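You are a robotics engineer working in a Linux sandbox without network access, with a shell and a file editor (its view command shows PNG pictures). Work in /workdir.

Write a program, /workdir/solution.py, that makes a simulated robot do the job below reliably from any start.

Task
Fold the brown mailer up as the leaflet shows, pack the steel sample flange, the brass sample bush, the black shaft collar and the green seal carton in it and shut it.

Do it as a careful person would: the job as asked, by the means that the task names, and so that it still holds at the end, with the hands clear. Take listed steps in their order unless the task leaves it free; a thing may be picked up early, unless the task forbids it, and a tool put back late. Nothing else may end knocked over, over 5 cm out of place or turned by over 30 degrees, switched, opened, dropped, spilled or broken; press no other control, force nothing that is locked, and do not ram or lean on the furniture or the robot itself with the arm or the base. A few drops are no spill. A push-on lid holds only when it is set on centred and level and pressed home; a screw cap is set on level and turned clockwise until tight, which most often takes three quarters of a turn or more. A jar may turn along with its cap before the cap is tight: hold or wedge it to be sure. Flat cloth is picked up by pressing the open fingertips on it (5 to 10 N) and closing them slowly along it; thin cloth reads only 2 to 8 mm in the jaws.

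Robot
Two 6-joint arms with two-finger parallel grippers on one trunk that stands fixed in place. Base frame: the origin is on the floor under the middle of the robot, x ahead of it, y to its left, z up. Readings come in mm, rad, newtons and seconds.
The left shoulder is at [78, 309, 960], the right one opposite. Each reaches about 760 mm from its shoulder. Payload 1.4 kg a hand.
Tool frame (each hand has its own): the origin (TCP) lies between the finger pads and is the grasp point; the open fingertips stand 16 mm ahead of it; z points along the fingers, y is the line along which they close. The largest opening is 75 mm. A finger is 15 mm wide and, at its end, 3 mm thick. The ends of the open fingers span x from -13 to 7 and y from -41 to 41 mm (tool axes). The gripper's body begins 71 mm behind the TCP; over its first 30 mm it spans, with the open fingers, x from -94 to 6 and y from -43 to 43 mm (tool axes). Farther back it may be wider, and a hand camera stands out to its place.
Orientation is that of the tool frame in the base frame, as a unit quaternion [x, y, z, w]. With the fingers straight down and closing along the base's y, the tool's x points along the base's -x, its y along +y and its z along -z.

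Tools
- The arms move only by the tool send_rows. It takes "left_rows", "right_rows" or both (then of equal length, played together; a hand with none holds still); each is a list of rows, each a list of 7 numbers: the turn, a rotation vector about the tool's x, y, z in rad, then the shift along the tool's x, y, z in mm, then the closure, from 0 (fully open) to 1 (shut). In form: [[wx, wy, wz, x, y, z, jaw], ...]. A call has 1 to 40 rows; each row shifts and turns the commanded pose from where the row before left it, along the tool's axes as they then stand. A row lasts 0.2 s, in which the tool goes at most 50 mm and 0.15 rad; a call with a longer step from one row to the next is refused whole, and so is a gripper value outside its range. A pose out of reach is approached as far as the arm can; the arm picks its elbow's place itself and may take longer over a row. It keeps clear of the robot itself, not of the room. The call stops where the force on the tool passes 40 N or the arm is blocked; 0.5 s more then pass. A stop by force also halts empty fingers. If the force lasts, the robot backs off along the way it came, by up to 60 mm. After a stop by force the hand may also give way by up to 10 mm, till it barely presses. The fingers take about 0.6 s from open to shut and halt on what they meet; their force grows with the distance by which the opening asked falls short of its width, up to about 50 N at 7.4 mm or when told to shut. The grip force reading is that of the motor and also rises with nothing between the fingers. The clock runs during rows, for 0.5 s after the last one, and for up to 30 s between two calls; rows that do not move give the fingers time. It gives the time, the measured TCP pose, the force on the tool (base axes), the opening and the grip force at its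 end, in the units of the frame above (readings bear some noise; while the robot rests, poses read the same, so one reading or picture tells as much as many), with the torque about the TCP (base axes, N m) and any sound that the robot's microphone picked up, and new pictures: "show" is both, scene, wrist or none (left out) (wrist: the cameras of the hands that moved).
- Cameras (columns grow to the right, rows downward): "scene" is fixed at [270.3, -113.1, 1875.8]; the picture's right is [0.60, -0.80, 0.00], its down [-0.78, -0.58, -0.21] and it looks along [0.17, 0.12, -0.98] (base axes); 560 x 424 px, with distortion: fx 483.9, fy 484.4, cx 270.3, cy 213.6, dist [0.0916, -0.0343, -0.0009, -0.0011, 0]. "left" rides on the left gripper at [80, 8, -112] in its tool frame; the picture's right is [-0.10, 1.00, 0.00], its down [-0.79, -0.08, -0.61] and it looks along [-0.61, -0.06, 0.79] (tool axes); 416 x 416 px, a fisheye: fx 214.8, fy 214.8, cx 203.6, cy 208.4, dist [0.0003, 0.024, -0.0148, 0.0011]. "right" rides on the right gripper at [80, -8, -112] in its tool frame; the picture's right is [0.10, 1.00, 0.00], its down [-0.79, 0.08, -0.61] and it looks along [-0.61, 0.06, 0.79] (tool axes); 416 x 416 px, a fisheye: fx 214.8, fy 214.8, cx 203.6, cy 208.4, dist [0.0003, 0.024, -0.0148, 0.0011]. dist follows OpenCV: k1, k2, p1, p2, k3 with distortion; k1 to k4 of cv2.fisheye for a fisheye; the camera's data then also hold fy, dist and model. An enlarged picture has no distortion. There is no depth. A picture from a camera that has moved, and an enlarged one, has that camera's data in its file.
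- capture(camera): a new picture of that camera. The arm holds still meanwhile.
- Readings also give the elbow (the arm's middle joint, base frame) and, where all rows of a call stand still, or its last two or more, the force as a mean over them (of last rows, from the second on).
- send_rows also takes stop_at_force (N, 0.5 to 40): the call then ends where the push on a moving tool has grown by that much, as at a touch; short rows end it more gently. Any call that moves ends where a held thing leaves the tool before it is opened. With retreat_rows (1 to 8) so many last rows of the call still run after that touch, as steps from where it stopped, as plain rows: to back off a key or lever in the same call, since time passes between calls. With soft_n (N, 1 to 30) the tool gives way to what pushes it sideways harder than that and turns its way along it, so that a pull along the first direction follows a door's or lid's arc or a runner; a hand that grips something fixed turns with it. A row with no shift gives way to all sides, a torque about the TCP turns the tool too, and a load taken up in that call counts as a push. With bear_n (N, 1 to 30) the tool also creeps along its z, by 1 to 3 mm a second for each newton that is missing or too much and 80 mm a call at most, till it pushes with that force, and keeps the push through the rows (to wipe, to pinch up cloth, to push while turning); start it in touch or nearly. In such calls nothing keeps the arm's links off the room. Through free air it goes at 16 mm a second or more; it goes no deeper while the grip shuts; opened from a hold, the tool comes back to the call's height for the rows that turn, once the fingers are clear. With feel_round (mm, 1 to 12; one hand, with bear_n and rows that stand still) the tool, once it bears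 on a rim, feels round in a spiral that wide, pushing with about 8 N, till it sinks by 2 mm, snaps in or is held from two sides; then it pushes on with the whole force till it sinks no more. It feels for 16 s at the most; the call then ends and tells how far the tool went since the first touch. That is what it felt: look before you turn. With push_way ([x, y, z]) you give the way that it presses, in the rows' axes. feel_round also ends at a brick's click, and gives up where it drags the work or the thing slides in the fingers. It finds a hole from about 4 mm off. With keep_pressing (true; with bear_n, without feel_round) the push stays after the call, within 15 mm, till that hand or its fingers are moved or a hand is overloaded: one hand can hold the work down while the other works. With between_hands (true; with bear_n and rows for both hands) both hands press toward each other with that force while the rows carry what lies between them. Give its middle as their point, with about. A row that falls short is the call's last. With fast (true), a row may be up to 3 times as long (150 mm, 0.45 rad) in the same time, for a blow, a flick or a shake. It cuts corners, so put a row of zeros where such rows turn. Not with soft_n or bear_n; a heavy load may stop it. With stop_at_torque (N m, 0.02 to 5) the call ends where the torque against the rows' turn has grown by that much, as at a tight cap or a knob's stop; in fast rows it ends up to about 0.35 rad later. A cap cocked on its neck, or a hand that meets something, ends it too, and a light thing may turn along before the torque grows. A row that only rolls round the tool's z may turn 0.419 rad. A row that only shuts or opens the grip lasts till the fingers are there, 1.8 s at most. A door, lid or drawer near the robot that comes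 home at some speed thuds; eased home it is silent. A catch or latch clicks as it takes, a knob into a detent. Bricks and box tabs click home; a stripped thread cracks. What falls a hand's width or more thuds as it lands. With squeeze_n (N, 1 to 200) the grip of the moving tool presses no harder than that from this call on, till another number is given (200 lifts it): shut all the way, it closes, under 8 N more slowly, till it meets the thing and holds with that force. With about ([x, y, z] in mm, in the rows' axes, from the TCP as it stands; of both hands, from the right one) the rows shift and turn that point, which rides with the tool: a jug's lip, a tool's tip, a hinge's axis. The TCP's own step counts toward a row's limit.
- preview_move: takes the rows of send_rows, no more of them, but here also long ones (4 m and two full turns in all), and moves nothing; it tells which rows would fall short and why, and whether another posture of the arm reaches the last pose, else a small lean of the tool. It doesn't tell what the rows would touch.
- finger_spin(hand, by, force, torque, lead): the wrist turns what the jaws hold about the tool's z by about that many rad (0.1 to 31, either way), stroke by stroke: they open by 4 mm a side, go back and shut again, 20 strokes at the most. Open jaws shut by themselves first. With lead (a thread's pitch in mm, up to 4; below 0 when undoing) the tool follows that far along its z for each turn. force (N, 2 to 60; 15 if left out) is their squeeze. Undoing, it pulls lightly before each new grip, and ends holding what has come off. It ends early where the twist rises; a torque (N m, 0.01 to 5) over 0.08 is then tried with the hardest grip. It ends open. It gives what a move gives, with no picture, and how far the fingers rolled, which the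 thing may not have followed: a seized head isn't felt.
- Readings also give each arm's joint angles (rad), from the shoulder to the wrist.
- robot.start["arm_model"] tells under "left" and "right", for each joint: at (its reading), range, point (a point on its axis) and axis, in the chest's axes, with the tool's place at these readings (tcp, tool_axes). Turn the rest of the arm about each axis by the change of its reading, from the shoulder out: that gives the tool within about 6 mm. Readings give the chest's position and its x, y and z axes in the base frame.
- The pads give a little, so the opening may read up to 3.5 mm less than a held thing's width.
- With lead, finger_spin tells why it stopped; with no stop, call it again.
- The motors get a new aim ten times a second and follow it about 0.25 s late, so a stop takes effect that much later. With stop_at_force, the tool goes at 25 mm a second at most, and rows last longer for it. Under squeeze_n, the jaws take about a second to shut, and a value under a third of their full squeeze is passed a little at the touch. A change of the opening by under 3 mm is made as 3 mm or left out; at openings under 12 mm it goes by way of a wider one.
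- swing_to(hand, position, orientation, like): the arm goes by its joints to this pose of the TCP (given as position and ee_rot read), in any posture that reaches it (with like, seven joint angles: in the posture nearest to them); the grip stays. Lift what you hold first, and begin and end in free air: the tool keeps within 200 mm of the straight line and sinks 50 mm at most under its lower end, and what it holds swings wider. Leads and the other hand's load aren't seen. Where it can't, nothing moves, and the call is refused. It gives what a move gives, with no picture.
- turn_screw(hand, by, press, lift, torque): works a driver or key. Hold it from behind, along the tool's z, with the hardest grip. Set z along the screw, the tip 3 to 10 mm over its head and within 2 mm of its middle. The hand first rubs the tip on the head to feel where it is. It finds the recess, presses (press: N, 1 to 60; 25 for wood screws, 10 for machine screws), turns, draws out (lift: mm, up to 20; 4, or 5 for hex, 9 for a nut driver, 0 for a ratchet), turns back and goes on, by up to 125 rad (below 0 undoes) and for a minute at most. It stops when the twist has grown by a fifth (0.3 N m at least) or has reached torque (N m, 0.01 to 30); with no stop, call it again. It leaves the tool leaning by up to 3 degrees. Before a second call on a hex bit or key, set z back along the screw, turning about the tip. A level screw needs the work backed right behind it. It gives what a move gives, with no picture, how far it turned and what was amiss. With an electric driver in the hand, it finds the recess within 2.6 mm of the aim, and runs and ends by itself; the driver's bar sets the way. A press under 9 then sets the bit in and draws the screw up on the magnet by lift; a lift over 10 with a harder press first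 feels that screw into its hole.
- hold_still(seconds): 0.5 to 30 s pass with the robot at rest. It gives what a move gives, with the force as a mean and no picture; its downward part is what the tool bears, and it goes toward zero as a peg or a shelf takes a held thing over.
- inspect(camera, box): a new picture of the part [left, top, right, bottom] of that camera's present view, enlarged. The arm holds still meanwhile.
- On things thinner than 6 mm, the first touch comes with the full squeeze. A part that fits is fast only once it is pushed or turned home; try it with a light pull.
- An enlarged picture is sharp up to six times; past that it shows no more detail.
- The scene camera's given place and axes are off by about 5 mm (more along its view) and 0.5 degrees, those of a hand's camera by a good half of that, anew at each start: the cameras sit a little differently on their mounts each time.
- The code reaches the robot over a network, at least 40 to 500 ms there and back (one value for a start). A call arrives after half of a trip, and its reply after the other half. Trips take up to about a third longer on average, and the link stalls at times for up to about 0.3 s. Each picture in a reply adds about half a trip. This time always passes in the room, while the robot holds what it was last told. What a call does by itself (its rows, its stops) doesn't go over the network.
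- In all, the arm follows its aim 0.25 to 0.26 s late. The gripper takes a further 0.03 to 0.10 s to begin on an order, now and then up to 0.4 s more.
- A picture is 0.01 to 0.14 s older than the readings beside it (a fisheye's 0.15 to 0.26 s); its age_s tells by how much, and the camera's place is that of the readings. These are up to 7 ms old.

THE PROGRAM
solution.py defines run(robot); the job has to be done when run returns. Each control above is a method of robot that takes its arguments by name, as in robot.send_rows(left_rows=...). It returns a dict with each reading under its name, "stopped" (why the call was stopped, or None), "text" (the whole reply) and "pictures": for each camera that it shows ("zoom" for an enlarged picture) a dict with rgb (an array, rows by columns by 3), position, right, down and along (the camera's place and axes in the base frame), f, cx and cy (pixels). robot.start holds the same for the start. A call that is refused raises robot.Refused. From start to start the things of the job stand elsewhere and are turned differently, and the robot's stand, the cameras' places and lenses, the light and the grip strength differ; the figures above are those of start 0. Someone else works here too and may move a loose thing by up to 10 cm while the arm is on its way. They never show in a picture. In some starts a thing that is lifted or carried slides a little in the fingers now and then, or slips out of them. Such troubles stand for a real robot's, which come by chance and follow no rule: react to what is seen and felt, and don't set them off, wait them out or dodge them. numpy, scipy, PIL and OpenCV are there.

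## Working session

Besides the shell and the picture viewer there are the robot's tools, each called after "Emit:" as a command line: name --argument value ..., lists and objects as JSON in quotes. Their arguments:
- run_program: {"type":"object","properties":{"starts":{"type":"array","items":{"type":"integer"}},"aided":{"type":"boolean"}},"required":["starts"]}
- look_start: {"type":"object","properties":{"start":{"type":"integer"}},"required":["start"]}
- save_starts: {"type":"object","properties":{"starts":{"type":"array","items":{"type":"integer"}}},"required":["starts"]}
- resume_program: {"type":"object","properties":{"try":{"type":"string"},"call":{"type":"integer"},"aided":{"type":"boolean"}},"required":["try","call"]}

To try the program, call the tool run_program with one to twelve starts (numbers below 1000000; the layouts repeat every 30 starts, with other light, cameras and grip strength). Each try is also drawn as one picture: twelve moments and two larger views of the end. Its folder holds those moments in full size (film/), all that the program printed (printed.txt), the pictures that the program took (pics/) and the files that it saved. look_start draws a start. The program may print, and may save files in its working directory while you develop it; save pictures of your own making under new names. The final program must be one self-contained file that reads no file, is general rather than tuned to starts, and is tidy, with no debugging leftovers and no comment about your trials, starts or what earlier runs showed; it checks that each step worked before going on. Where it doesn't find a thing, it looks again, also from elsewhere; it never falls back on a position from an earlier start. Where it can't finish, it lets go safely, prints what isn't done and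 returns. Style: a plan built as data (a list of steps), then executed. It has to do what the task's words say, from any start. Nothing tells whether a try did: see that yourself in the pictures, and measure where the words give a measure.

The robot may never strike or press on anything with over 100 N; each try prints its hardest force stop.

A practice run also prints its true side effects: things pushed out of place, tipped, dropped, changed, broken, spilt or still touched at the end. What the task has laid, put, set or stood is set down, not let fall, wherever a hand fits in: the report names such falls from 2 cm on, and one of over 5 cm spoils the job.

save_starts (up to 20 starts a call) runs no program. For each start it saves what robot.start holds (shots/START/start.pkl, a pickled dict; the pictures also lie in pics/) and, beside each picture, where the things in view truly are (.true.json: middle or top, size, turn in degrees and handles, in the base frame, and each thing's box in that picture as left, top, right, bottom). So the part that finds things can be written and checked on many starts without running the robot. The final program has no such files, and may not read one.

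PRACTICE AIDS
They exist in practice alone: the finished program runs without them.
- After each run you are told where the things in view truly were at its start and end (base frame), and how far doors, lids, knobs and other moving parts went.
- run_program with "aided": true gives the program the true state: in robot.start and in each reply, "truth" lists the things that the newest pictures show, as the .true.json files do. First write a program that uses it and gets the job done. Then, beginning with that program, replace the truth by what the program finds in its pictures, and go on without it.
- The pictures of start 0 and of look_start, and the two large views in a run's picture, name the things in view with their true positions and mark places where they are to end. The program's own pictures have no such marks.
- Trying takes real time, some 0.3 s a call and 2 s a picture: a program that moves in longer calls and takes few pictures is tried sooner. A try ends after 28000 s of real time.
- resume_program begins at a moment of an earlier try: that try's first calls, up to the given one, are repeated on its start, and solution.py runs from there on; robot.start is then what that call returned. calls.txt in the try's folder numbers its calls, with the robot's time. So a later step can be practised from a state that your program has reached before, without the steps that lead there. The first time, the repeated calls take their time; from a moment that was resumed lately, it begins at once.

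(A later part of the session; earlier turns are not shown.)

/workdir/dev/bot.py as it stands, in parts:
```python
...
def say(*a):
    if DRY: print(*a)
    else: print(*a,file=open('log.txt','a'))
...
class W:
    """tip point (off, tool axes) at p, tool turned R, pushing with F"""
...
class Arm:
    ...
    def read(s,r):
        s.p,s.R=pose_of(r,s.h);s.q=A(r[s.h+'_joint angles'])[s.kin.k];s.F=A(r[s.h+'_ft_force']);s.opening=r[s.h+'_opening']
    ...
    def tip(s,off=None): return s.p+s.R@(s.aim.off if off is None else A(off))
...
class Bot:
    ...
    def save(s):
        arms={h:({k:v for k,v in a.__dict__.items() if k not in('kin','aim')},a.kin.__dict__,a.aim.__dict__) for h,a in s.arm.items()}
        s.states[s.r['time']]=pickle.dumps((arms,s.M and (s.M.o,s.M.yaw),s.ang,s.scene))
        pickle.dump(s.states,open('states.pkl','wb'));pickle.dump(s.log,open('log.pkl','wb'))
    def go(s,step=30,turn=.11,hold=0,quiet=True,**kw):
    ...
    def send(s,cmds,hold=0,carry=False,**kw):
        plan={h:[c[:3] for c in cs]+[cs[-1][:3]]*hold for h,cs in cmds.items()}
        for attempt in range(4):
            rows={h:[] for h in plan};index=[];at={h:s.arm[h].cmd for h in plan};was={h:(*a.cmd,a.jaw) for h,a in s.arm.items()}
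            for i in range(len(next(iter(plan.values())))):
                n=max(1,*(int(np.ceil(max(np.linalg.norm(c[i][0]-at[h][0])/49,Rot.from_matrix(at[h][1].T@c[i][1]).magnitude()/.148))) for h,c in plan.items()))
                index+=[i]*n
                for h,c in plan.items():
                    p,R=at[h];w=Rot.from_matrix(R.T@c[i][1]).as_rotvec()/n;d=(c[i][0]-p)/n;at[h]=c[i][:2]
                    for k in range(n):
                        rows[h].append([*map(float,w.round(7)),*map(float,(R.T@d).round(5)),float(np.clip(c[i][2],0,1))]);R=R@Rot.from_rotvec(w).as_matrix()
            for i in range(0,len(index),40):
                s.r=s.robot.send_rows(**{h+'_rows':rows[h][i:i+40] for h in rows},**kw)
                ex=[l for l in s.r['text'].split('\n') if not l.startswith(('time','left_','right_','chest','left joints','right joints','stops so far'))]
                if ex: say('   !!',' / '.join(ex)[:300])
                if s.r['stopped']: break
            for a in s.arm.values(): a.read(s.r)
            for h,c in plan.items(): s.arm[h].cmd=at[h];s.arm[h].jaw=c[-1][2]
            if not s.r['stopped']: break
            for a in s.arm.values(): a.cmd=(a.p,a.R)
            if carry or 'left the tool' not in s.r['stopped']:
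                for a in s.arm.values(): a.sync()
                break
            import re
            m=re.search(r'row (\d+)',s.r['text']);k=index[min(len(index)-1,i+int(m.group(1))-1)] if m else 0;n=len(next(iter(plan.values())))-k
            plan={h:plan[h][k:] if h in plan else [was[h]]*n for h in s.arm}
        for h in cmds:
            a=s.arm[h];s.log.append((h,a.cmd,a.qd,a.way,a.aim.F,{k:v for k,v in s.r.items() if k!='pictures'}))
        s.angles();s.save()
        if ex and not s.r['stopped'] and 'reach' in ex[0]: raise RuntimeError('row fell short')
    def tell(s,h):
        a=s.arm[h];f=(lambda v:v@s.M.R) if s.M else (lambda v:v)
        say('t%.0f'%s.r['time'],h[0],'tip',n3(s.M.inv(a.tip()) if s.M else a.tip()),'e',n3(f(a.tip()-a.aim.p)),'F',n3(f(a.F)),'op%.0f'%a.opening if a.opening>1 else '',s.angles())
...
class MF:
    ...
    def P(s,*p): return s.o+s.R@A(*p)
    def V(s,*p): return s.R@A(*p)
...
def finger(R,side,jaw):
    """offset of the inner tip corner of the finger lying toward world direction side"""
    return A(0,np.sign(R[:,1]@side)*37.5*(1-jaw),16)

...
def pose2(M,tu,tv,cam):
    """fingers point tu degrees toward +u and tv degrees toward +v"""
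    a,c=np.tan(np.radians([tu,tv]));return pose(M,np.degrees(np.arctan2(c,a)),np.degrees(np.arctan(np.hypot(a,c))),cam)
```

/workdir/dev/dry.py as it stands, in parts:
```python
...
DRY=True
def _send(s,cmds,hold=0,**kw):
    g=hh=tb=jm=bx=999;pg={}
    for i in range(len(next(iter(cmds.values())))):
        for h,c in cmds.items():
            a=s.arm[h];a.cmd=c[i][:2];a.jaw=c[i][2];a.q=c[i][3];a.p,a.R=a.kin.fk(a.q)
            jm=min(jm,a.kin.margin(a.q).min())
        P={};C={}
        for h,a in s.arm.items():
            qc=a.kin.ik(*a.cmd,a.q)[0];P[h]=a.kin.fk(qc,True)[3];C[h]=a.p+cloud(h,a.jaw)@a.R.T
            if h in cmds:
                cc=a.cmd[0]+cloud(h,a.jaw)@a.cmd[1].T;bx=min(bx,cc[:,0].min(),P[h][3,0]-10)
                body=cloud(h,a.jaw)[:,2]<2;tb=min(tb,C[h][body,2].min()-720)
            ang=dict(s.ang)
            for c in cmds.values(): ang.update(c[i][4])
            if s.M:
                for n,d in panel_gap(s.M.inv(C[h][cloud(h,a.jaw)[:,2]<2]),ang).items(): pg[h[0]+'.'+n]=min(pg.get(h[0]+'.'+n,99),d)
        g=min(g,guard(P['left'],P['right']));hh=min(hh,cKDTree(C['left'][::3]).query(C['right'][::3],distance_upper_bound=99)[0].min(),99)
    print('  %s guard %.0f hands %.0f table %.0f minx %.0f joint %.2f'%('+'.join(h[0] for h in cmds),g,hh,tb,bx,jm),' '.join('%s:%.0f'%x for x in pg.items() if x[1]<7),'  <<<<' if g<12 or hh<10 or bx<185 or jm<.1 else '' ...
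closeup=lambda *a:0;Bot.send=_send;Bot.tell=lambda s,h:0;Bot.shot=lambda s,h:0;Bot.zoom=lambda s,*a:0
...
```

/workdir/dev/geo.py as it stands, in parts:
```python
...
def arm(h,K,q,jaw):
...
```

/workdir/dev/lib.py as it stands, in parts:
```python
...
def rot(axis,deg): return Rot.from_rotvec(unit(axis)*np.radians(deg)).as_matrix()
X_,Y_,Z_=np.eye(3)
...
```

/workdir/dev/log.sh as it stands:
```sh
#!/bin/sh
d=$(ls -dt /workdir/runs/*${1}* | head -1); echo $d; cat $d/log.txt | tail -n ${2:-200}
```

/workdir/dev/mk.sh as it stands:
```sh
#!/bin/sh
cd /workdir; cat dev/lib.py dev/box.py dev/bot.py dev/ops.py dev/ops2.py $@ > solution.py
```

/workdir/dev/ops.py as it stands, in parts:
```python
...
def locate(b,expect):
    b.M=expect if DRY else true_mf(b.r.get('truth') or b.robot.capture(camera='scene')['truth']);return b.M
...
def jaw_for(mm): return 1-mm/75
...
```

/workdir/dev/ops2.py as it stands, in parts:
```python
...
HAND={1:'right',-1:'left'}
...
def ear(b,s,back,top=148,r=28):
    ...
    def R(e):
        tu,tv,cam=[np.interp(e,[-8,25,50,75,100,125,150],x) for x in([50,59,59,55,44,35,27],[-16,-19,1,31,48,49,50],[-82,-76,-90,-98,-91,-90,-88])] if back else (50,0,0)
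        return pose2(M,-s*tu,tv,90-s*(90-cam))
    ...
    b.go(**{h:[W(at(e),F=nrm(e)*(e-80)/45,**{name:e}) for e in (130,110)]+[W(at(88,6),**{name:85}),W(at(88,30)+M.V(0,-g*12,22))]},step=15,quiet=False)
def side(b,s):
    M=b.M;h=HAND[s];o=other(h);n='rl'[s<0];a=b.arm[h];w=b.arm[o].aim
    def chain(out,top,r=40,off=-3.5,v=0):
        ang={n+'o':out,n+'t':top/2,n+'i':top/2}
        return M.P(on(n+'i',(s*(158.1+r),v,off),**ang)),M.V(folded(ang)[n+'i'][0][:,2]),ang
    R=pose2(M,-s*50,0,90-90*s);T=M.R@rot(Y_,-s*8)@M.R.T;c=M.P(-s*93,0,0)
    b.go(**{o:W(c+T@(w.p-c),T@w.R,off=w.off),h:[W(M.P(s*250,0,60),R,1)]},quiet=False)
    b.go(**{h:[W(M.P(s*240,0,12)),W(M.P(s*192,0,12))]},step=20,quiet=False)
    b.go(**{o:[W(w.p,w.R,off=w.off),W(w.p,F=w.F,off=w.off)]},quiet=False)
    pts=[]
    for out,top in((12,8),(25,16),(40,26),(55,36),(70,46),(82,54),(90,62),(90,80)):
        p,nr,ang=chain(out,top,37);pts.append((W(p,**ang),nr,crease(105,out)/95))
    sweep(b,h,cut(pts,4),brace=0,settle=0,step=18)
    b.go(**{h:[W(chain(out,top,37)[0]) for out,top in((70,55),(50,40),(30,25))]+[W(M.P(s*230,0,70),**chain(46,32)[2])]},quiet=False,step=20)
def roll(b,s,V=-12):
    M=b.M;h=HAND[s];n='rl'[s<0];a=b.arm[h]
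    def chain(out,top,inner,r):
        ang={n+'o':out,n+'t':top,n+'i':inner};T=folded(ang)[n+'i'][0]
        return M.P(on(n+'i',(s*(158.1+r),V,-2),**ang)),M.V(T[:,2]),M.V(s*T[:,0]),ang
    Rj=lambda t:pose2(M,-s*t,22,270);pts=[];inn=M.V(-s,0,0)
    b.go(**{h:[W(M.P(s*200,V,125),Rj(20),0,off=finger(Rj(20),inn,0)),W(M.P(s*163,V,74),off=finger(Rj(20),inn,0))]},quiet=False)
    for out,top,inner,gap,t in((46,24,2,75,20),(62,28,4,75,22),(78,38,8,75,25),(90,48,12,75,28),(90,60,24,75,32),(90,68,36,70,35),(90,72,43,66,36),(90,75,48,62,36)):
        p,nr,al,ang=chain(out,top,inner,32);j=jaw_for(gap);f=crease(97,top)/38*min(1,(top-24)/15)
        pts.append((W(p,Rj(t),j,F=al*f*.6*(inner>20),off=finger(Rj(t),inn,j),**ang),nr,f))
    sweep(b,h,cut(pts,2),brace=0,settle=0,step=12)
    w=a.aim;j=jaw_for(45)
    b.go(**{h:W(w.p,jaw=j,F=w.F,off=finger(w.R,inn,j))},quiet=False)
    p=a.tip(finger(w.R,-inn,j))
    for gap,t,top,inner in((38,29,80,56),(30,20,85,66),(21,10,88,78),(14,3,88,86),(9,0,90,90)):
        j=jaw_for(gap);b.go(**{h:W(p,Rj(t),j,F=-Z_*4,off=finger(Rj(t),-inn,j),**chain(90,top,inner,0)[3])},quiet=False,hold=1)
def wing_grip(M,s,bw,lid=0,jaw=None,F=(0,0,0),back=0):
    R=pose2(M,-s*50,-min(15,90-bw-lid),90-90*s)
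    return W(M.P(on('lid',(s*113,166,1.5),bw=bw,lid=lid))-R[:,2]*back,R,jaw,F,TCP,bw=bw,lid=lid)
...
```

```bash
cd /workdir && python3 - <<'E'
s=open('dev/ops2.py').read()
i=s.index("    for gap,t,top,inner in((38,29,80,56)");j=s.index("def wing_grip")
s=s[:i]+'''    for gap,t,top,inner in((38,29,80,56),(30,20,85,66)):
        j=jaw_for(gap);b.go(**{h:W(p,Rj(t),j,F=-Z_*2,off=finger(Rj(t),-inn,j),**chain(90,top,inner,0)[3])},quiet=False,hold=1)
    p=M.P(s*89.8,V+2,22)
    b.go(**{h:W(p+inn*8,Rj(6),jaw_for(26),**chain(90,90,66,0)[3])},quiet=False,step=6)
    b.go(**{h:[W(p+inn*4,Rj(3),jaw_for(18),**chain(90,90,80,0)[3]),W(p,Rj(0),jaw_for(9),**chain(90,90,90,0)[3])]},quiet=False,step=3,hold=2)
    return lock(b,s)
def lock(b,s):
    h=HAND[s];a=b.arm[h];p=a.tip();b.heard=''
    b.go(**{h:W(p,jaw=1)},hold=4,squeeze_n=7,quiet=False)
    for N in(16,24):
        b.go(**{h:W(p,F=-Z_*N)},hold=3,quiet=False)
        if 'click' in b.heard: break
    b.go(**{h:W(a.tip(),F=-Z_*10)},squeeze_n=200,hold=2,quiet=False)
    return 'click' in b.heard
'''+s[j:]
s=s.replace("T=M.R@rot(Y_,-s*8)@M.R.T","T=M.R@rot(Y_,-s*tilt)@M.R.T").replace("def side(b,s):","def side(b,s,tilt=8):")
s+='''
def unprop(b,s):
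    h=HAND[s];a=b.arm[h];w=a.aim;b.go(**{h:[W(w.p,off=w.off),W(w.p,jaw=.5,off=w.off)]},hold=2)
    b.go(**{h:[W(w.p-w.R[:,2]*70,off=w.off),W(b.M.P(s*200,40,130),off=w.off)]},quiet=False)
'''
open('dev/ops2.py','w').write(s)
s=open('dev/bot.py').read()
s=s.replace("                if ex: say('   !!',' / '.join(ex)[:300])","                if ex: say('   !!',' / '.join(ex)[:300]);s.heard=getattr(s,'heard','')+' '.join(ex)")
open('dev/bot.py','w').write(s)
E
cat > dev/t24.py <<'E'
def run(robot):
    b=Bot(robot,'041');a=b.R
    if DRY:
        b.M=M=MF((404,-4),-91);b.ang=dict(fw=88,bw=91,lid=0,rfe=90,rbe=90,ro=90,rt=80,ri=100,lbe=-10);b.go(left=wing_grip(M,-1,91,0,1),right=W(M.P(89,-10,21),pose2(M,0,22,270),.5));print('---')
    M=locate(b,b.M)
    b.go(right=[W(M.P(90,-10,21),jaw=.6),W(jaw=1)],hold=2,squeeze_n=200);b.go(right=W(a.tip(),F=-Z_*12))
    unprop(b,-1);M=locate(b,b.M);b.tell('right')
    ear(b,-1,True);ear(b,-1,False);locate(b,b.M)
    side(b,-1,10);locate(b,b.M)
    say('locked',roll(b,-1))
    b.go(left=[W(b.L.tip()),W(b.L.tip(),jaw=.6)],hold=2,quiet=False)
E
python3 dev/dry.py dev/t24.py
```

```text
  l+r guard 162 hands 99 table 32 minx 171 joint 0.16 l.lw:-1 r.rw:-1 r.lid:-1 r.rfe:0 r.ro:-1 r.rt:-1 r.ri:-1   <<<<
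---
  r guard 170 hands 99 table 32 minx 256 joint 1.05 l.lw:-1 r.lid:-1 r.rfe:-1 r.rbe:1 r.ro:1 r.rt:-1 r.ri:1 r.rw:-1 
  r guard 173 hands 99 table 32 minx 233 joint 1.05 l.lw:-1 r.lid:-1 r.rfe:-1 r.rbe:1 r.ro:1 r.rt:-1 r.ri:1 r.rw:-1 
  l guard 182 hands 99 table 110 minx 408 joint 0.69 l.lw:-1 r.lid:-1 r.rfe:-1 r.rbe:1 r.ro:1 r.rt:-1 r.ri:1 r.rw:-1 
  l guard 205 hands 99 table 124 minx 397 joint 0.49 r.lid:-1 r.rfe:-1 r.rbe:1 r.ro:1 r.rt:-1 r.ri:1 r.rw:-1 
  l guard 237 hands 99 table 22 minx 402 joint 0.16 r.lid:-1 r.rfe:-1 r.rbe:1 r.ro:1 r.rt:-1 r.ri:1 r.rw:-1 
  l guard 243 hands 99 table 15 minx 359 joint 0.47 l.lbe:-1 r.lid:-1 r.rfe:-1 r.rbe:1 r.ro:1 r.rt:-1 r.ri:1 r.rw:-1 
  l guard 179 hands 99 table 16 minx 278 joint 0.51 l.lbe:6 l.lw:-1 r.lid:-1 r.rfe:-1 r.rbe:1 r.ro:1 r.rt:-1 r.ri:1 r.rw:-1 
  l guard 101 hands 89 table 11 minx 275 joint 0.59 l.lid:4 l.lbe:3 l.lw:-1 r.lid:-1 r.rfe:-1 r.rbe:1 r.ro:1 r.rt:-1 r.ri:1 r.rw:-1 
  l guard 115 hands 95 table 13 minx 252 joint 0.48 l.lbe:4 l.lw:3 r.lid:-1 r.rfe:-1 r.rbe:1 r.ro:1 r.rt:-1 r.ri:1 r.rw:-1 
  l guard 179 hands 99 table 25 minx 246 joint 0.41 r.lid:-1 r.rfe:-1 r.rbe:1 r.ro:1 r.rt:-1 r.ri:1 r.rw:-1 
  l guard 184 hands 99 table 25 minx 295 joint 0.69 l.lfe:-1 r.lid:-1 r.rfe:-1 r.rbe:1 r.ro:1 r.rt:-1 r.ri:1 r.rw:-1 
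  l guard 159 hands 99 table 26 minx 330 joint 0.70 l.lfe:-1 r.lid:-1 r.rfe:-1 r.rbe:1 r.ro:1 r.rt:-1 r.ri:1 r.rw:-1 
  l guard 144 hands 99 table 19 minx 308 joint 0.72 l.fw:3 l.lfe:-1 r.lid:-1 r.rfe:-1 r.rbe:1 r.ro:1 r.rt:-1 r.ri:1 r.rw:-1 
  l guard 149 hands 99 table 22 minx 328 joint 0.68 l.lfe:0 r.lid:-1 r.rfe:-1 r.rbe:1 r.ro:1 r.rt:-1 r.ri:1 r.rw:-1 
  l+r guard 228 hands 99 table 31 minx 236 joint 0.21 r.lid:-1 r.rfe:-1 r.rbe:2 r.ro:-1 r.rt:-1 r.ri:-1 r.rw:-1 
  l guard 299 hands 99 table 16 minx 357 joint 0.23 r.lid:0 r.rfe:-1 r.rbe:2 r.ro:0 r.rt:-1 r.ri:-1 r.rw:-1 
  r guard 253 hands 99 table 32 minx 232 joint 0.98 r.lid:-1 r.rfe:-1 r.rbe:1 r.ro:-1 r.rt:-1 r.ri:-1 r.rw:-1 
  l guard 197 hands 99 table 28 minx 355 joint 0.46 l.li:-1 r.lid:-1 r.rfe:-1 r.rbe:1 r.ro:1 r.rt:-1 r.ri:1 r.rw:-1 
  l guard 117 hands 93 table 80 minx 352 joint 0.69 l.lid:-1 l.flap:-1 l.lw:-0 r.lid:-1 r.rfe:-1 r.rbe:1 r.ro:1 r.rt:-1 r.ri:1 r.rw:-1 
  l guard 136 hands 99 table 67 minx 352 joint 0.30 l.lid:7 l.flap:-1 l.li:-1 l.lw:-0 r.lid:-1 r.rfe:-1 r.rbe:1 r.ro:1 r.rt:-1 r.ri:1 r.rw:-1 
  l guard 227 hands 99 table 59 minx 260 joint 0.45 r.lid:-1 r.rfe:-1 r.rbe:1 r.ro:1 r.rt:-1 r.ri:1 r.rw:-1 
  l guard 191 hands 99 table 61 minx 266 joint 0.80 l.li:-1 r.lid:-1 r.rfe:-1 r.rbe:1 r.ro:1 r.rt:-1 r.ri:1 r.rw:-1 
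  l guard 140 hands 99 table 57 minx 265 joint 0.84 l.lid:7 l.li:4 r.lid:-1 r.rfe:-1 r.rbe:1 r.ro:1 r.rt:-1 r.ri:1 r.rw:-1 
  l guard 146 hands 98 table 26 minx 258 joint 0.84 l.lid:2 l.lw:-1 r.lid:-1 r.rfe:-1 r.rbe:1 r.ro:1 r.rt:-1 r.ri:1 r.rw:-1 
  l guard 157 hands 99 table 18 minx 257 joint 0.84 l.lid:4 l.li:4 l.lw:-1 r.lid:-1 r.rfe:-1 r.rbe:1 r.ro:1 r.rt:-1 r.ri:1 r.rw:-1 
  l guard 144 hands 99 table 27 minx 264 joint 0.84 l.lid:-1 l.li:5 l.lw:-1 r.lid:-1 r.rfe:-1 r.rbe:1 r.ro:1 r.rt:-1 r.ri:1 r.rw:-1 
  l guard 128 hands 99 table 27 minx 264 joint 0.85 l.lid:-1 l.lfe:7 l.lo:7 l.li:3 l.lw:-1 r.lid:-1 r.rfe:-1 r.rbe:1 r.ro:1 r.rt:-1 r.ri:1 r.rw:-1 
  l guard 106 hands 99 table 29 minx 258 joint 0.89 l.lid:-1 l.lfe:5 l.lbe:6 l.lo:5 l.lt:6 l.li:3 l.lw:-1 r.lid:-1 r.rfe:-1 r.rbe:1 r.ro:1 r.rt:-1 r.ri:1 r.rw:-1 
  l guard 61 hands 83 table 30 minx 258 joint 0.95 l.lid:-1 l.lfe:-1 l.lbe:1 l.lo:-0 l.lt:2 l.li:1 l.lw:-1 r.lid:-1 r.rfe:-1 r.rbe:1 r.ro:1 r.rt:-1 r.ri:1 r.rw:-1 
  l guard 50 hands 83 table 32 minx 258 joint 1.04 l.lid:-1 l.lfe:-1 l.lbe:2 l.lo:-1 l.lt:-1 l.li:-1 l.lw:-1 r.lid:-1 r.rfe:-1 r.rbe:1 r.ro:1 r.rt:-1 r.ri:1 r.rw:-1 
  l guard 50 hands 84 table 33 minx 258 joint 1.08 l.lid:-1 l.lfe:0 l.lbe:2 l.lo:1 l.lt:-1 l.li:1 l.lw:-1 r.lid:-1 r.rfe:-1 r.rbe:1 r.ro:1 r.rt:-1 r.ri:1 r.rw:-1 
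  l guard 50 hands 84 table 33 minx 227 joint 1.08 l.lid:-1 l.lfe:0 l.lbe:2 l.lo:1 l.lt:-1 l.li:1 l.lw:-1 r.lid:-1 r.rfe:-1 r.rbe:1 r.ro:1 r.rt:-1 r.ri:1 r.rw:-1 
  l guard 61 hands 84 table 33 minx 212 joint 1.08 l.lid:-1 l.lfe:0 l.lbe:2 l.lo:1 l.lt:-1 l.li:1 l.lw:-1 r.lid:-1 r.rfe:-1 r.rbe:1 r.ro:1 r.rt:-1 r.ri:1 r.rw:-1 
  l guard 52 hands 84 table 33 minx 219 joint 1.08 l.lid:-1 l.lfe:0 l.lbe:2 l.lo:1 l.lt:-1 l.li:1 l.lw:-1 r.lid:-1 r.rfe:-1 r.rbe:1 r.ro:1 r.rt:-1 r.ri:1 r.rw:-1 
locked False
  l guard 49 hands 84 table 33 minx 245 joint 1.08 l.lid:-1 l.lfe:0 l.lbe:2 l.lo:1 l.lt:-1 l.li:1 l.lw:-1 r.lid:-1 r.rfe:-1 r.rbe:1 r.ro:1 r.rt:-1 r.ri:1 r.rw:-1 
```

```bash
cd /workdir && python3 - <<'E'
s=open('dev/ops2.py').read()
s=s.replace("""def unprop(b,s):
    h=HAND[s];a=b.arm[h];w=a.aim;b.go""","""def unprop(b,s):
    h=HAND[s];a=b.arm[h];M=b.M
    b.go(**{h:[wing_grip(M,s,90,l,1,F=M.V(0,f,0)) for l,f in((-8,0),(-25,2),(-42,3))]},quiet=False,hold=1,step=15)
    b.go(**{h:wing_grip(M,s,90,-27,1)},quiet=False,step=15)
    w=a.aim;b.go""")
s=s.replace("R=pose2(M,-s*50,-min(15,90-bw-lid),90-90*s)","R=pose2(M,-s*50,-min(15,90-bw-lid),90-90*s)")
open('dev/ops2.py','w').write(s)
s=open('dev/dry.py').read()
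s=s.replace("' '.join('%s:%.0f'%x for x in pg.items() if x[1]<7)","' '.join('%s:%.0f'%x for x in pg.items() if x[1]<7 and x[0][0] in [h[0] for h in cmds])")
open('dev/dry.py','w').write(s)
E
python3 dev/dry.py dev/t24.py | sed -n 3,14p; sh dev/mk.sh dev/t24.py
```

```text
  r guard 170 hands 99 table 32 minx 256 joint 1.05 r.lid:-1 r.rfe:-1 r.rbe:1 r.ro:1 r.rt:-1 r.ri:1 r.rw:-1 
  r guard 173 hands 99 table 32 minx 233 joint 1.05 r.lid:-1 r.rfe:-1 r.rbe:1 r.ro:1 r.rt:-1 r.ri:1 r.rw:-1 
  l guard 186 hands 99 table 92 minx 417 joint 0.45 l.lw:-1 
  l guard 194 hands 99 table 100 minx 445 joint 0.48 l.lw:-1 
  l guard 194 hands 99 table 100 minx 445 joint 0.48 l.lw:-1 
  l guard 218 hands 99 table 114 minx 411 joint 0.15  
  l guard 237 hands 99 table 21 minx 411 joint 0.15 l.lw:7 
  l guard 243 hands 99 table 15 minx 359 joint 0.47 l.lbe:-1 
  l guard 179 hands 99 table 16 minx 278 joint 0.51 l.lbe:6 
  l guard 101 hands 89 table 12 minx 275 joint 0.59 l.lbe:3 
  l guard 115 hands 95 table 14 minx 252 joint 0.48 l.lbe:4 
  l guard 179 hands 99 table 25 minx 246 joint 0.41  
```

Emit:
resume_program --try "041_start14" --call 95 --aided true

```text
start 14: the program ran to its end; ended at 314 s after 37 calls; force stops 0; side effects: sample box left back ear is still touched; sample box right side is still touched; sample box right inner is still touched; sample box left dust is still touched; picture: runs/042_start14/film.png
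truly, at the start (base frame, mm): brown mailer middle [414.0, -15.0, 721.0], turned -84.0 degrees; steel sample flange middle [363.0, 288.0, 729.0], turned -167.0 degrees; brown mailer inside top [418.0, -15.0, 723.0], turned -84.0 degrees; brass sample bush middle [500.0, 265.0, 730.0], turned 93.0 degrees; black shaft collar middle [505.0, -233.0, 729.0], turned 64.0 degrees; green seal carton middle [566.0, -346.0, 729.0], turned -19.0 degrees; brown mailer left front ear middle [324.0, 89.0, 721.0], turned to -0.0 degrees (shut 90.0, open 0.0); brown mailer left outer wall middle [402.0, 107.0, 721.0], turned to -0.0 degrees (shut 90.0, open 0.0); brown mailer left wall top middle [398.0, 139.0, 721.0], turned to -0.0 degrees (shut 90.0, open 0.0); brown mailer left inner wall middle [395.0, 170.0, 721.0], turned to -0.0 degrees (shut 90.0, open 0.0); brown mailer front wall middle [334.0, -23.0, 721.0], turned to 0.0 degrees (shut 90.0, open 0.0); brown mailer left back ear middle [481.0, 105.0, 721.0], turned to 0.0 degrees (shut 90.0, open 0.0); brown mailer back wall middle [494.0, -7.0, 721.0], turned to -0.0 degrees (shut 90.0, open 0.0); brown mailer right front ear middle [347.0, -135.0, 721.0], turned to -0.0 degrees (shut 90.0, open 0.0); brown mailer left lid wing middle [563.0, 104.0, 721.0], turned to 0.0 degrees (shut 90.0, open 0.0); brown mailer right outer wall middle [427.0, -137.0, 721.0], turned to -0.0 degrees (shut 90.0, open 0.0)
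truly, at the end (base frame, mm): brown mailer middle [410.0, -12.0, 722.0], turned -96.0 degrees; steel sample flange middle [363.0, 288.0, 729.0], turned -167.0 degrees; brown mailer inside top [414.0, -12.0, 723.0], turned -96.0 degrees; brass sample bush middle [500.0, 265.0, 730.0], turned 93.0 degrees; black shaft collar middle [519.0, -245.0, 729.0], turned 49.0 degrees; green seal carton middle [566.0, -346.0, 729.0], turned -19.0 degrees; brown mailer right front ear middle [372.0, -99.0, 750.0], turned to 89.5 degrees (shut 90.0, open 0.0); brown mailer right inner wall middle [401.0, -98.0, 752.0], turned to 98.4 degrees (shut 90.0, open 0.0); brown mailer right outer wall middle [401.0, -105.0, 751.0], turned to 90.0 degrees (shut 90.0, open 0.0); brown mailer right wall top middle [401.0, -101.0, 780.0], turned to 82.0 degrees (shut 90.0, open 0.0); brown mailer left back ear middle [464.0, 92.0, 750.0], turned to 32.4 degrees (shut 90.0, open 0.0); brown mailer left outer wall middle [423.0, 110.0, 722.0], turned to 0.3 degrees (shut 90.0, open 0.0); brown mailer left front ear middle [389.0, 90.0, 750.0], turned to 65.5 degrees (shut 90.0, open 0.0); brown mailer left wall top middle [426.0, 141.0, 724.0], turned to 40.3 degrees (shut 90.0, open 0.0); brown mailer left inner wall middle [429.0, 165.0, 745.0], turned to -0.2 degrees (shut 90.0, open 0.0); brown mailer left lid wing middle [486.0, 82.0, 830.0], turned to 26.3 degrees (shut 90.0, open 0.0)
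truly, parts that move: brown mailer left front ear turns from 90 (shut) to 0 (open) degrees: -0 at the start, -0.8 to 129.5 on the way, 65.5 at the end; brown mailer left outer wall turns from 90 (shut) to 0 (open) degrees: -0 at the start, -0 to 4.8 on the way, 0.3 at the end; brown mailer left wall top turns from 90 (shut) to 0 (open) degrees: -0 at the start, -0 to 41.3 on the way, 40.3 at the end; brown mailer left inner wall turns from 90 (shut) to 0 (open) degrees: -0 at the start, -0.2 to 14.1 on the way, -0.2 at the end; brown mailer front wall turns from 90 (shut) to 0 (open) degrees: 0 at the start, 0 to 89.4 on the way, 89.4 at the end; brown mailer left back ear turns from 90 (shut) to 0 (open) degrees: 0 at the start, -9.6 to 91 on the way, 32.4 at the end; brown mailer back wall turns from 90 (shut) to 0 (open) degrees: -0 at the start, -0 to 91.3 on the way, 88.8 at the end; brown mailer right front ear turns from 90 (shut) to 0 (open) degrees: -0 at the start, -0 to 89.9 on the way, 89.5 at the end
```

```bash
cd /workdir && sh dev/log.sh 042 80 | grep -v lag | sed -E 's/ r(fe|be|o|t|i)=[0-9-]+//g' | cut -c1-140
```

```text
/workdir/runs/042_start14
t241 l tip -110,76,117 e 3,-14,15 F -0,-6,4 op2 lw=-2 lbe=-10 fw=88 lid=-10 bw=89 @405,-5,-94
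t242 l tip -110,71,118 e 3,-6,8 F 1,4,4 op2 lbe=-10 fw=88 lid=-7 bw=89 @405,-5,-94
t246 l tip -202,36,130 e -2,-4,-0 F -1,4,0 op37 fw=88 bw=89 @405,-5,-94 tilt1
t246 r tip 91,-13,20 e 0,-2,-1 F -1,3,12 op9 fw=88 bw=89 @405,-5,-94 tilt1
   UNREACHABLE left [490.4 160.7 780.9] 30 [2.62, 0.52, 0.22, 0.0, 0.69, 1.64]
   UNREACHABLE left [494.2 158.8 776. ] 26 [2.62, 0.46, 0.15, 0.0, 0.69, 1.76]
   UNREACHABLE left [493.4 146.3 761. ] 5 [2.64, 0.42, 0.13, 0.0, 0.69, 1.78]
   UNREACHABLE left [492.5 133.9 746. ] 3 [2.66, 0.39, 0.13, 0.0, 0.68, 1.81]
   UNREACHABLE left [486.4 104.2 741. ] 11 [2.72, 0.3, 0.0, 0.0, 0.67, 1.9]
t250 l tip -118,74,7 e -3,-0,-14 F -1,-5,2  lbe=-10 fw=88 @405,-5,-93 tilt1
   UNREACHABLE left [478.2 106.5 741.2] 158 [2.72, 0.0, 0.0, 0.0, 0.65, 1.86]
   UNREACHABLE left [470.1 108.7 741.4] 151 [2.71, 0.0, 0.0, 0.0, 0.63, 1.83]
   UNREACHABLE left [463.3 109.6 741.5] 141 [2.7, 0.0, 0.0, 0.0, 0.57, 1.75]
   UNREACHABLE left [456.7 108.8 741.7] 132 [2.69, 0.0, 0.0, 0.0, 0.52, 1.71]
   UNREACHABLE left [453.5 107.7 741.8] 133 [2.69, 0.0, 0.0, 0.0, 0.51, 1.81]
   UNREACHABLE left [450.4 106.5 741.8] 137 [2.68, 0.0, 0.0, 0.0, 0.5, 1.91]
t253 l tip -118,70,8 e -4,33,-14 F -5,-7,26  lbe=-10 fw=88 @405,-5,-93 tilt1
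   UNREACHABLE left [447.3 104.3 741.9] 145 [2.68, 0.0, 0.0, 0.0, 0.5, 2.02]
   UNREACHABLE left [444.2 102.1 742. ] 157 [2.68, 0.0, 0.0, 0.0, 0.51, 1.98]
   UNREACHABLE left [442.   99.6 742. ] 181 [2.69, 0.0, 0.0, 0.0, 0.54, 1.86]
   UNREACHABLE left [439.8  97.1 742.1] 206 [2.7, 0.0, 0.0, 0.0, 0.59, 1.75]
   UNREACHABLE left [438.3  94.1 742.1] 234 [2.72, 0.0, 0.0, 0.0, 0.66, 1.68]
   UNREACHABLE left [436.7  91.2 742.2] 261 [2.75, 0.0, 0.0, 0.0, 0.74, 1.61]
   UNREACHABLE left [436.2  89.  742. ] 278 [2.78, 0.0, 0.0, 0.0, 0.83, 1.61]
   UNREACHABLE left [435.7  86.9 741.8] 294 [2.79, 0.0, 0.0, 0.0, 0.91, 1.6]
   UNREACHABLE left [435.1  84.7 741.7] 309 [2.76, 0.0, 0.0, 0.0, 1.0, 1.6]
   !! stopped in row 7 (left hand): the arm was blocked (hand on something outside); the commanded pose is now the measured one
t255 l tip -96,83,19 e 0,0,0 F 1,-3,2  lbe=-10 fw=88 @406,-4,-93 tilt1
t259 l tip -80,58,21 e -12,24,6 F -6,-2,0  lbe=91 lw=75 fw=89 @412,-16,-96 tilt2
t261 l tip -128,14,38 e -2,0,-6 F -0,0,-2  lbe=45 lw=37 @407,-14,-94
t266 l tip -115,-68,16 e -1,6,-5 F -0,1,0  fw=89 @407,-13,-94
t267 l tip -115,-38,17 e -0,-0,-5 F -0,-4,1  lfe=27 lbe=45 fw=89 @408,-13,-94
t269 l tip -94,-24,17 e -1,0,-5 F -2,-1,0  lfe=78 lbe=45 fw=89 @408,-13,-94
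t271 l tip -75,-36,9 e -6,-3,-6 F -4,3,-1  lfe=130 lbe=45 fw=89 @406,-14,-93
t273 l tip -128,-8,41 e -2,6,-3 F -0,-1,-1  lfe=66 lbe=45 lw=37 @406,-14,-93
t275 l tip -253,0,57 e -3,0,-3 F 1,-3,0  fw=89 bw=90 @400,-7,-93 tilt10
t277 l tip -207,9,11 e -15,9,-1 F -7,3,-1  li=4 lt=4 fw=89 lo=3 bw=90 @404,-17,-93 tilt9
t278 r tip 85,-16,21 e 4,-2,-0 F 3,-2,2 op9 li=14 lt=29 lo=5 fw=89 lbe=45 @404,-9,-93 tilt1
t280 l tip -132,3,88 e 1,3,-5 F 0,2,-1  lw=37 lbe=45 lfe=66 lt=41 @406,-8,-94 tilt1
t282 l tip -57,9,75 e -4,9,-0 F -3,-3,6  lw=37 lbe=45 lfe=66 lid=-2 fw=89 bw=89 @406,-10,-94
t286 l tip -232,3,68 e -2,3,-2 F 1,-2,1  fw=89 lt=41 bw=89 @406,-10,-94
t290 l tip -163,-12,69 e 0,-0,-5 F -0,0,1 op75 lt=41 fw=89 lfe=66 @406,-9,-94
t292 l tip -119,-10,89 e 3,2,-2 F -0,0,-1 op75 lw=34 lfe=66 lt=41 fw=89 lbe=45 @406,-9,-94
t294 l tip -61,-13,74 e 1,-1,-9 F 0,-1,1 op75 lfe=66 lw=34 lbe=45 lt=41 @406,-9,-94
t295 l tip -52,-5,62 e 3,7,4 F -2,-1,4 op70 lfe=66 lbe=45 lw=32 lt=41 fw=89 @406,-9,-94
t296 l tip -55,6,60 e 3,18,13 F -1,-3,7 op62 lfe=66 lbe=39 lw=20 lt=41 fw=89 @406,-9,-94
t298 l tip -57,6,56 e 1,18,10 F -2,-1,2 op46 lfe=66 lbe=39 lw=24 lt=41 fw=89 @406,-9,-94
t299 l tip -99,20,32 e -5,9,1 F -3,-3,4 op38 lbe=39 lfe=66 lw=24 lt=41 fw=89 @407,-10,-95
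t301 l tip -104,19,30 e -10,8,-1 F -4,-3,3 op30 lbe=39 lfe=66 lw=28 lt=40 @407,-10,-95
t302 l tip -96,7,28 e -15,17,6 F -6,-3,5 op27 lfe=66 lbe=39 lt=40 lw=43 @408,-11,-95
t304 l tip -106,6,28 e -16,16,6 F -6,-1,4 op10 lfe=64 lbe=39 lt=40 lw=52 @408,-13,-95
t306 l tip -111,12,31 e -5,6,3 F -1,-5,4 op5 lfe=66 lbe=39 lt=40 lw=54 @408,-13,-95
t308 l tip -114,15,28 e -8,9,-1 F -1,-3,17 op6 lbe=39 lfe=66 lt=40 lw=50 @408,-13,-95
t310 l tip -113,16,25 e -7,9,-4 F -1,-4,24  lbe=39 lfe=66 lt=40 lw=61 @408,-13,-95
t312 l tip -110,26,28 e 3,11,3 F -0,-5,14  lbe=39 lfe=66 lt=40 lw=60 @409,-13,-95
locked False
t314 l tip -115,32,31 e -5,5,3 F -1,-3,2 op30 lbe=32 lfe=66 lt=40 lw=26 @410,-12,-96
```

```bash
cd /workdir; cat runs/*/log.txt | grep -o " lid=-[0-9]*" | sort | uniq -c | sort -k2 | tr '\n' ' '; echo; cat shots/3/pics/000_left.json; echo; python3 -c "
import json;d=json.load(open('shots/3/pics/000_left.true.json'));print(str(d)[:1500])"
python3 - <<'E'
from PIL import Image
import glob
W=Image.new('RGB',(1248,832))
for i,(s,c) in enumerate([(3,'left'),(7,'right'),(11,'left'),(16,'right'),(21,'left'),(26,'right')]):
    W.paste(Image.open(f'/workdir/shots/{s}/pics/000_{c}.png'),(i%3*416,i//3*416))
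W.save('/tmp/a.png')
E
```

```text
      2  lid=-10       1  lid=-11       1  lid=-15       1  lid=-17       2  lid=-2       1  lid=-3       8  lid=-4       1  lid=-5       1  lid=-6       1  lid=-7 
{"position": [275.7, 177.5, 1044.8], "right": [0.0994, 0.9949, -0.0144], "down": [0.7832, -0.0694, 0.6179], "along": [0.6138, -0.0727, -0.7862], "f": 214.8, "cx": 203.6, "cy": 208.4, "fy": 214.8, "dist": [0.0003, 0.024, -0.0148, 0.0011], "model": "fisheye", "age_s": 0.168}
{'time_s': 0.0, 'things': [{'name': 'brown mailer', 'centre': [387.0, 27.0, 721.0], 'size': [186.0, 103.0, 3.0], 'yaw': -90.0, 'tilt': 0, 'foot_top_z': [720.0, 723.0], 'box': [63, 110, 181, 183]}, {'name': 'steel sample flange', 'centre': [505.0, 419.0, 729.0], 'size': [48.0, 48.0, 19.0], 'yaw': 58.0, 'tilt': 0, 'foot_top_z': [720.0, 739.0], 'box': [323, 184, 345, 207]}, {'name': 'brown mailer inside', 'top': [391.0, 27.0, 723.0], 'size': [142.0, 76.0], 'yaw': -90.0}, {'name': 'brass sample bush', 'centre': [330.0, 317.0, 730.0], 'size': [34.0, 34.0, 20.0], 'yaw': 64.0, 'tilt': 0, 'foot_top_z': [720.0, 740.0], 'box': [287, 91, 317, 118]}, {'name': 'black shaft collar', 'centre': [581.0, -182.0, 729.0], 'size': [40.0, 40.0, 18.0], 'yaw': 97.0, 'tilt': 0, 'foot_top_z': [720.0, 738.0], 'box': [60, 229, 78, 247]}, {'name': 'green seal carton', 'centre': [406.0, -259.0, 729.0], 'size': [56.0, 38.0, 19.0], 'yaw': -142.0, 'tilt': 0, 'foot_top_z': [720.0, 739.0], 'box': [3, 164, 29, 196]}, {'name': 'brown mailer right front ear', 'centre': [308.0, -85.0, 721.0], 'handles': [[312.0, -102.0, 721.0]], 'moves': 'turns', 'axis': [-1.0, 0.0, 0.0], 'pivot': [306.0, -62.0, 721.0], 'now': -0.0, 'shut_open': [90.0, 0.0], 'box': [40, 97, 74, 137]}, {'name': 'brown mailer left wall top', 'centre': [388.0, 182.0, 721.0], 'moves':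 'turns', 'axis': [1.0, 0.0, 0.0], 'pivot': [388.0, 179.0, 721.0], 'now': -0.0, 'shut_open': [90.0, 0.0], 'box': [210, 110, 218, 168]}, {'name': 'brown mailer left outer 
```

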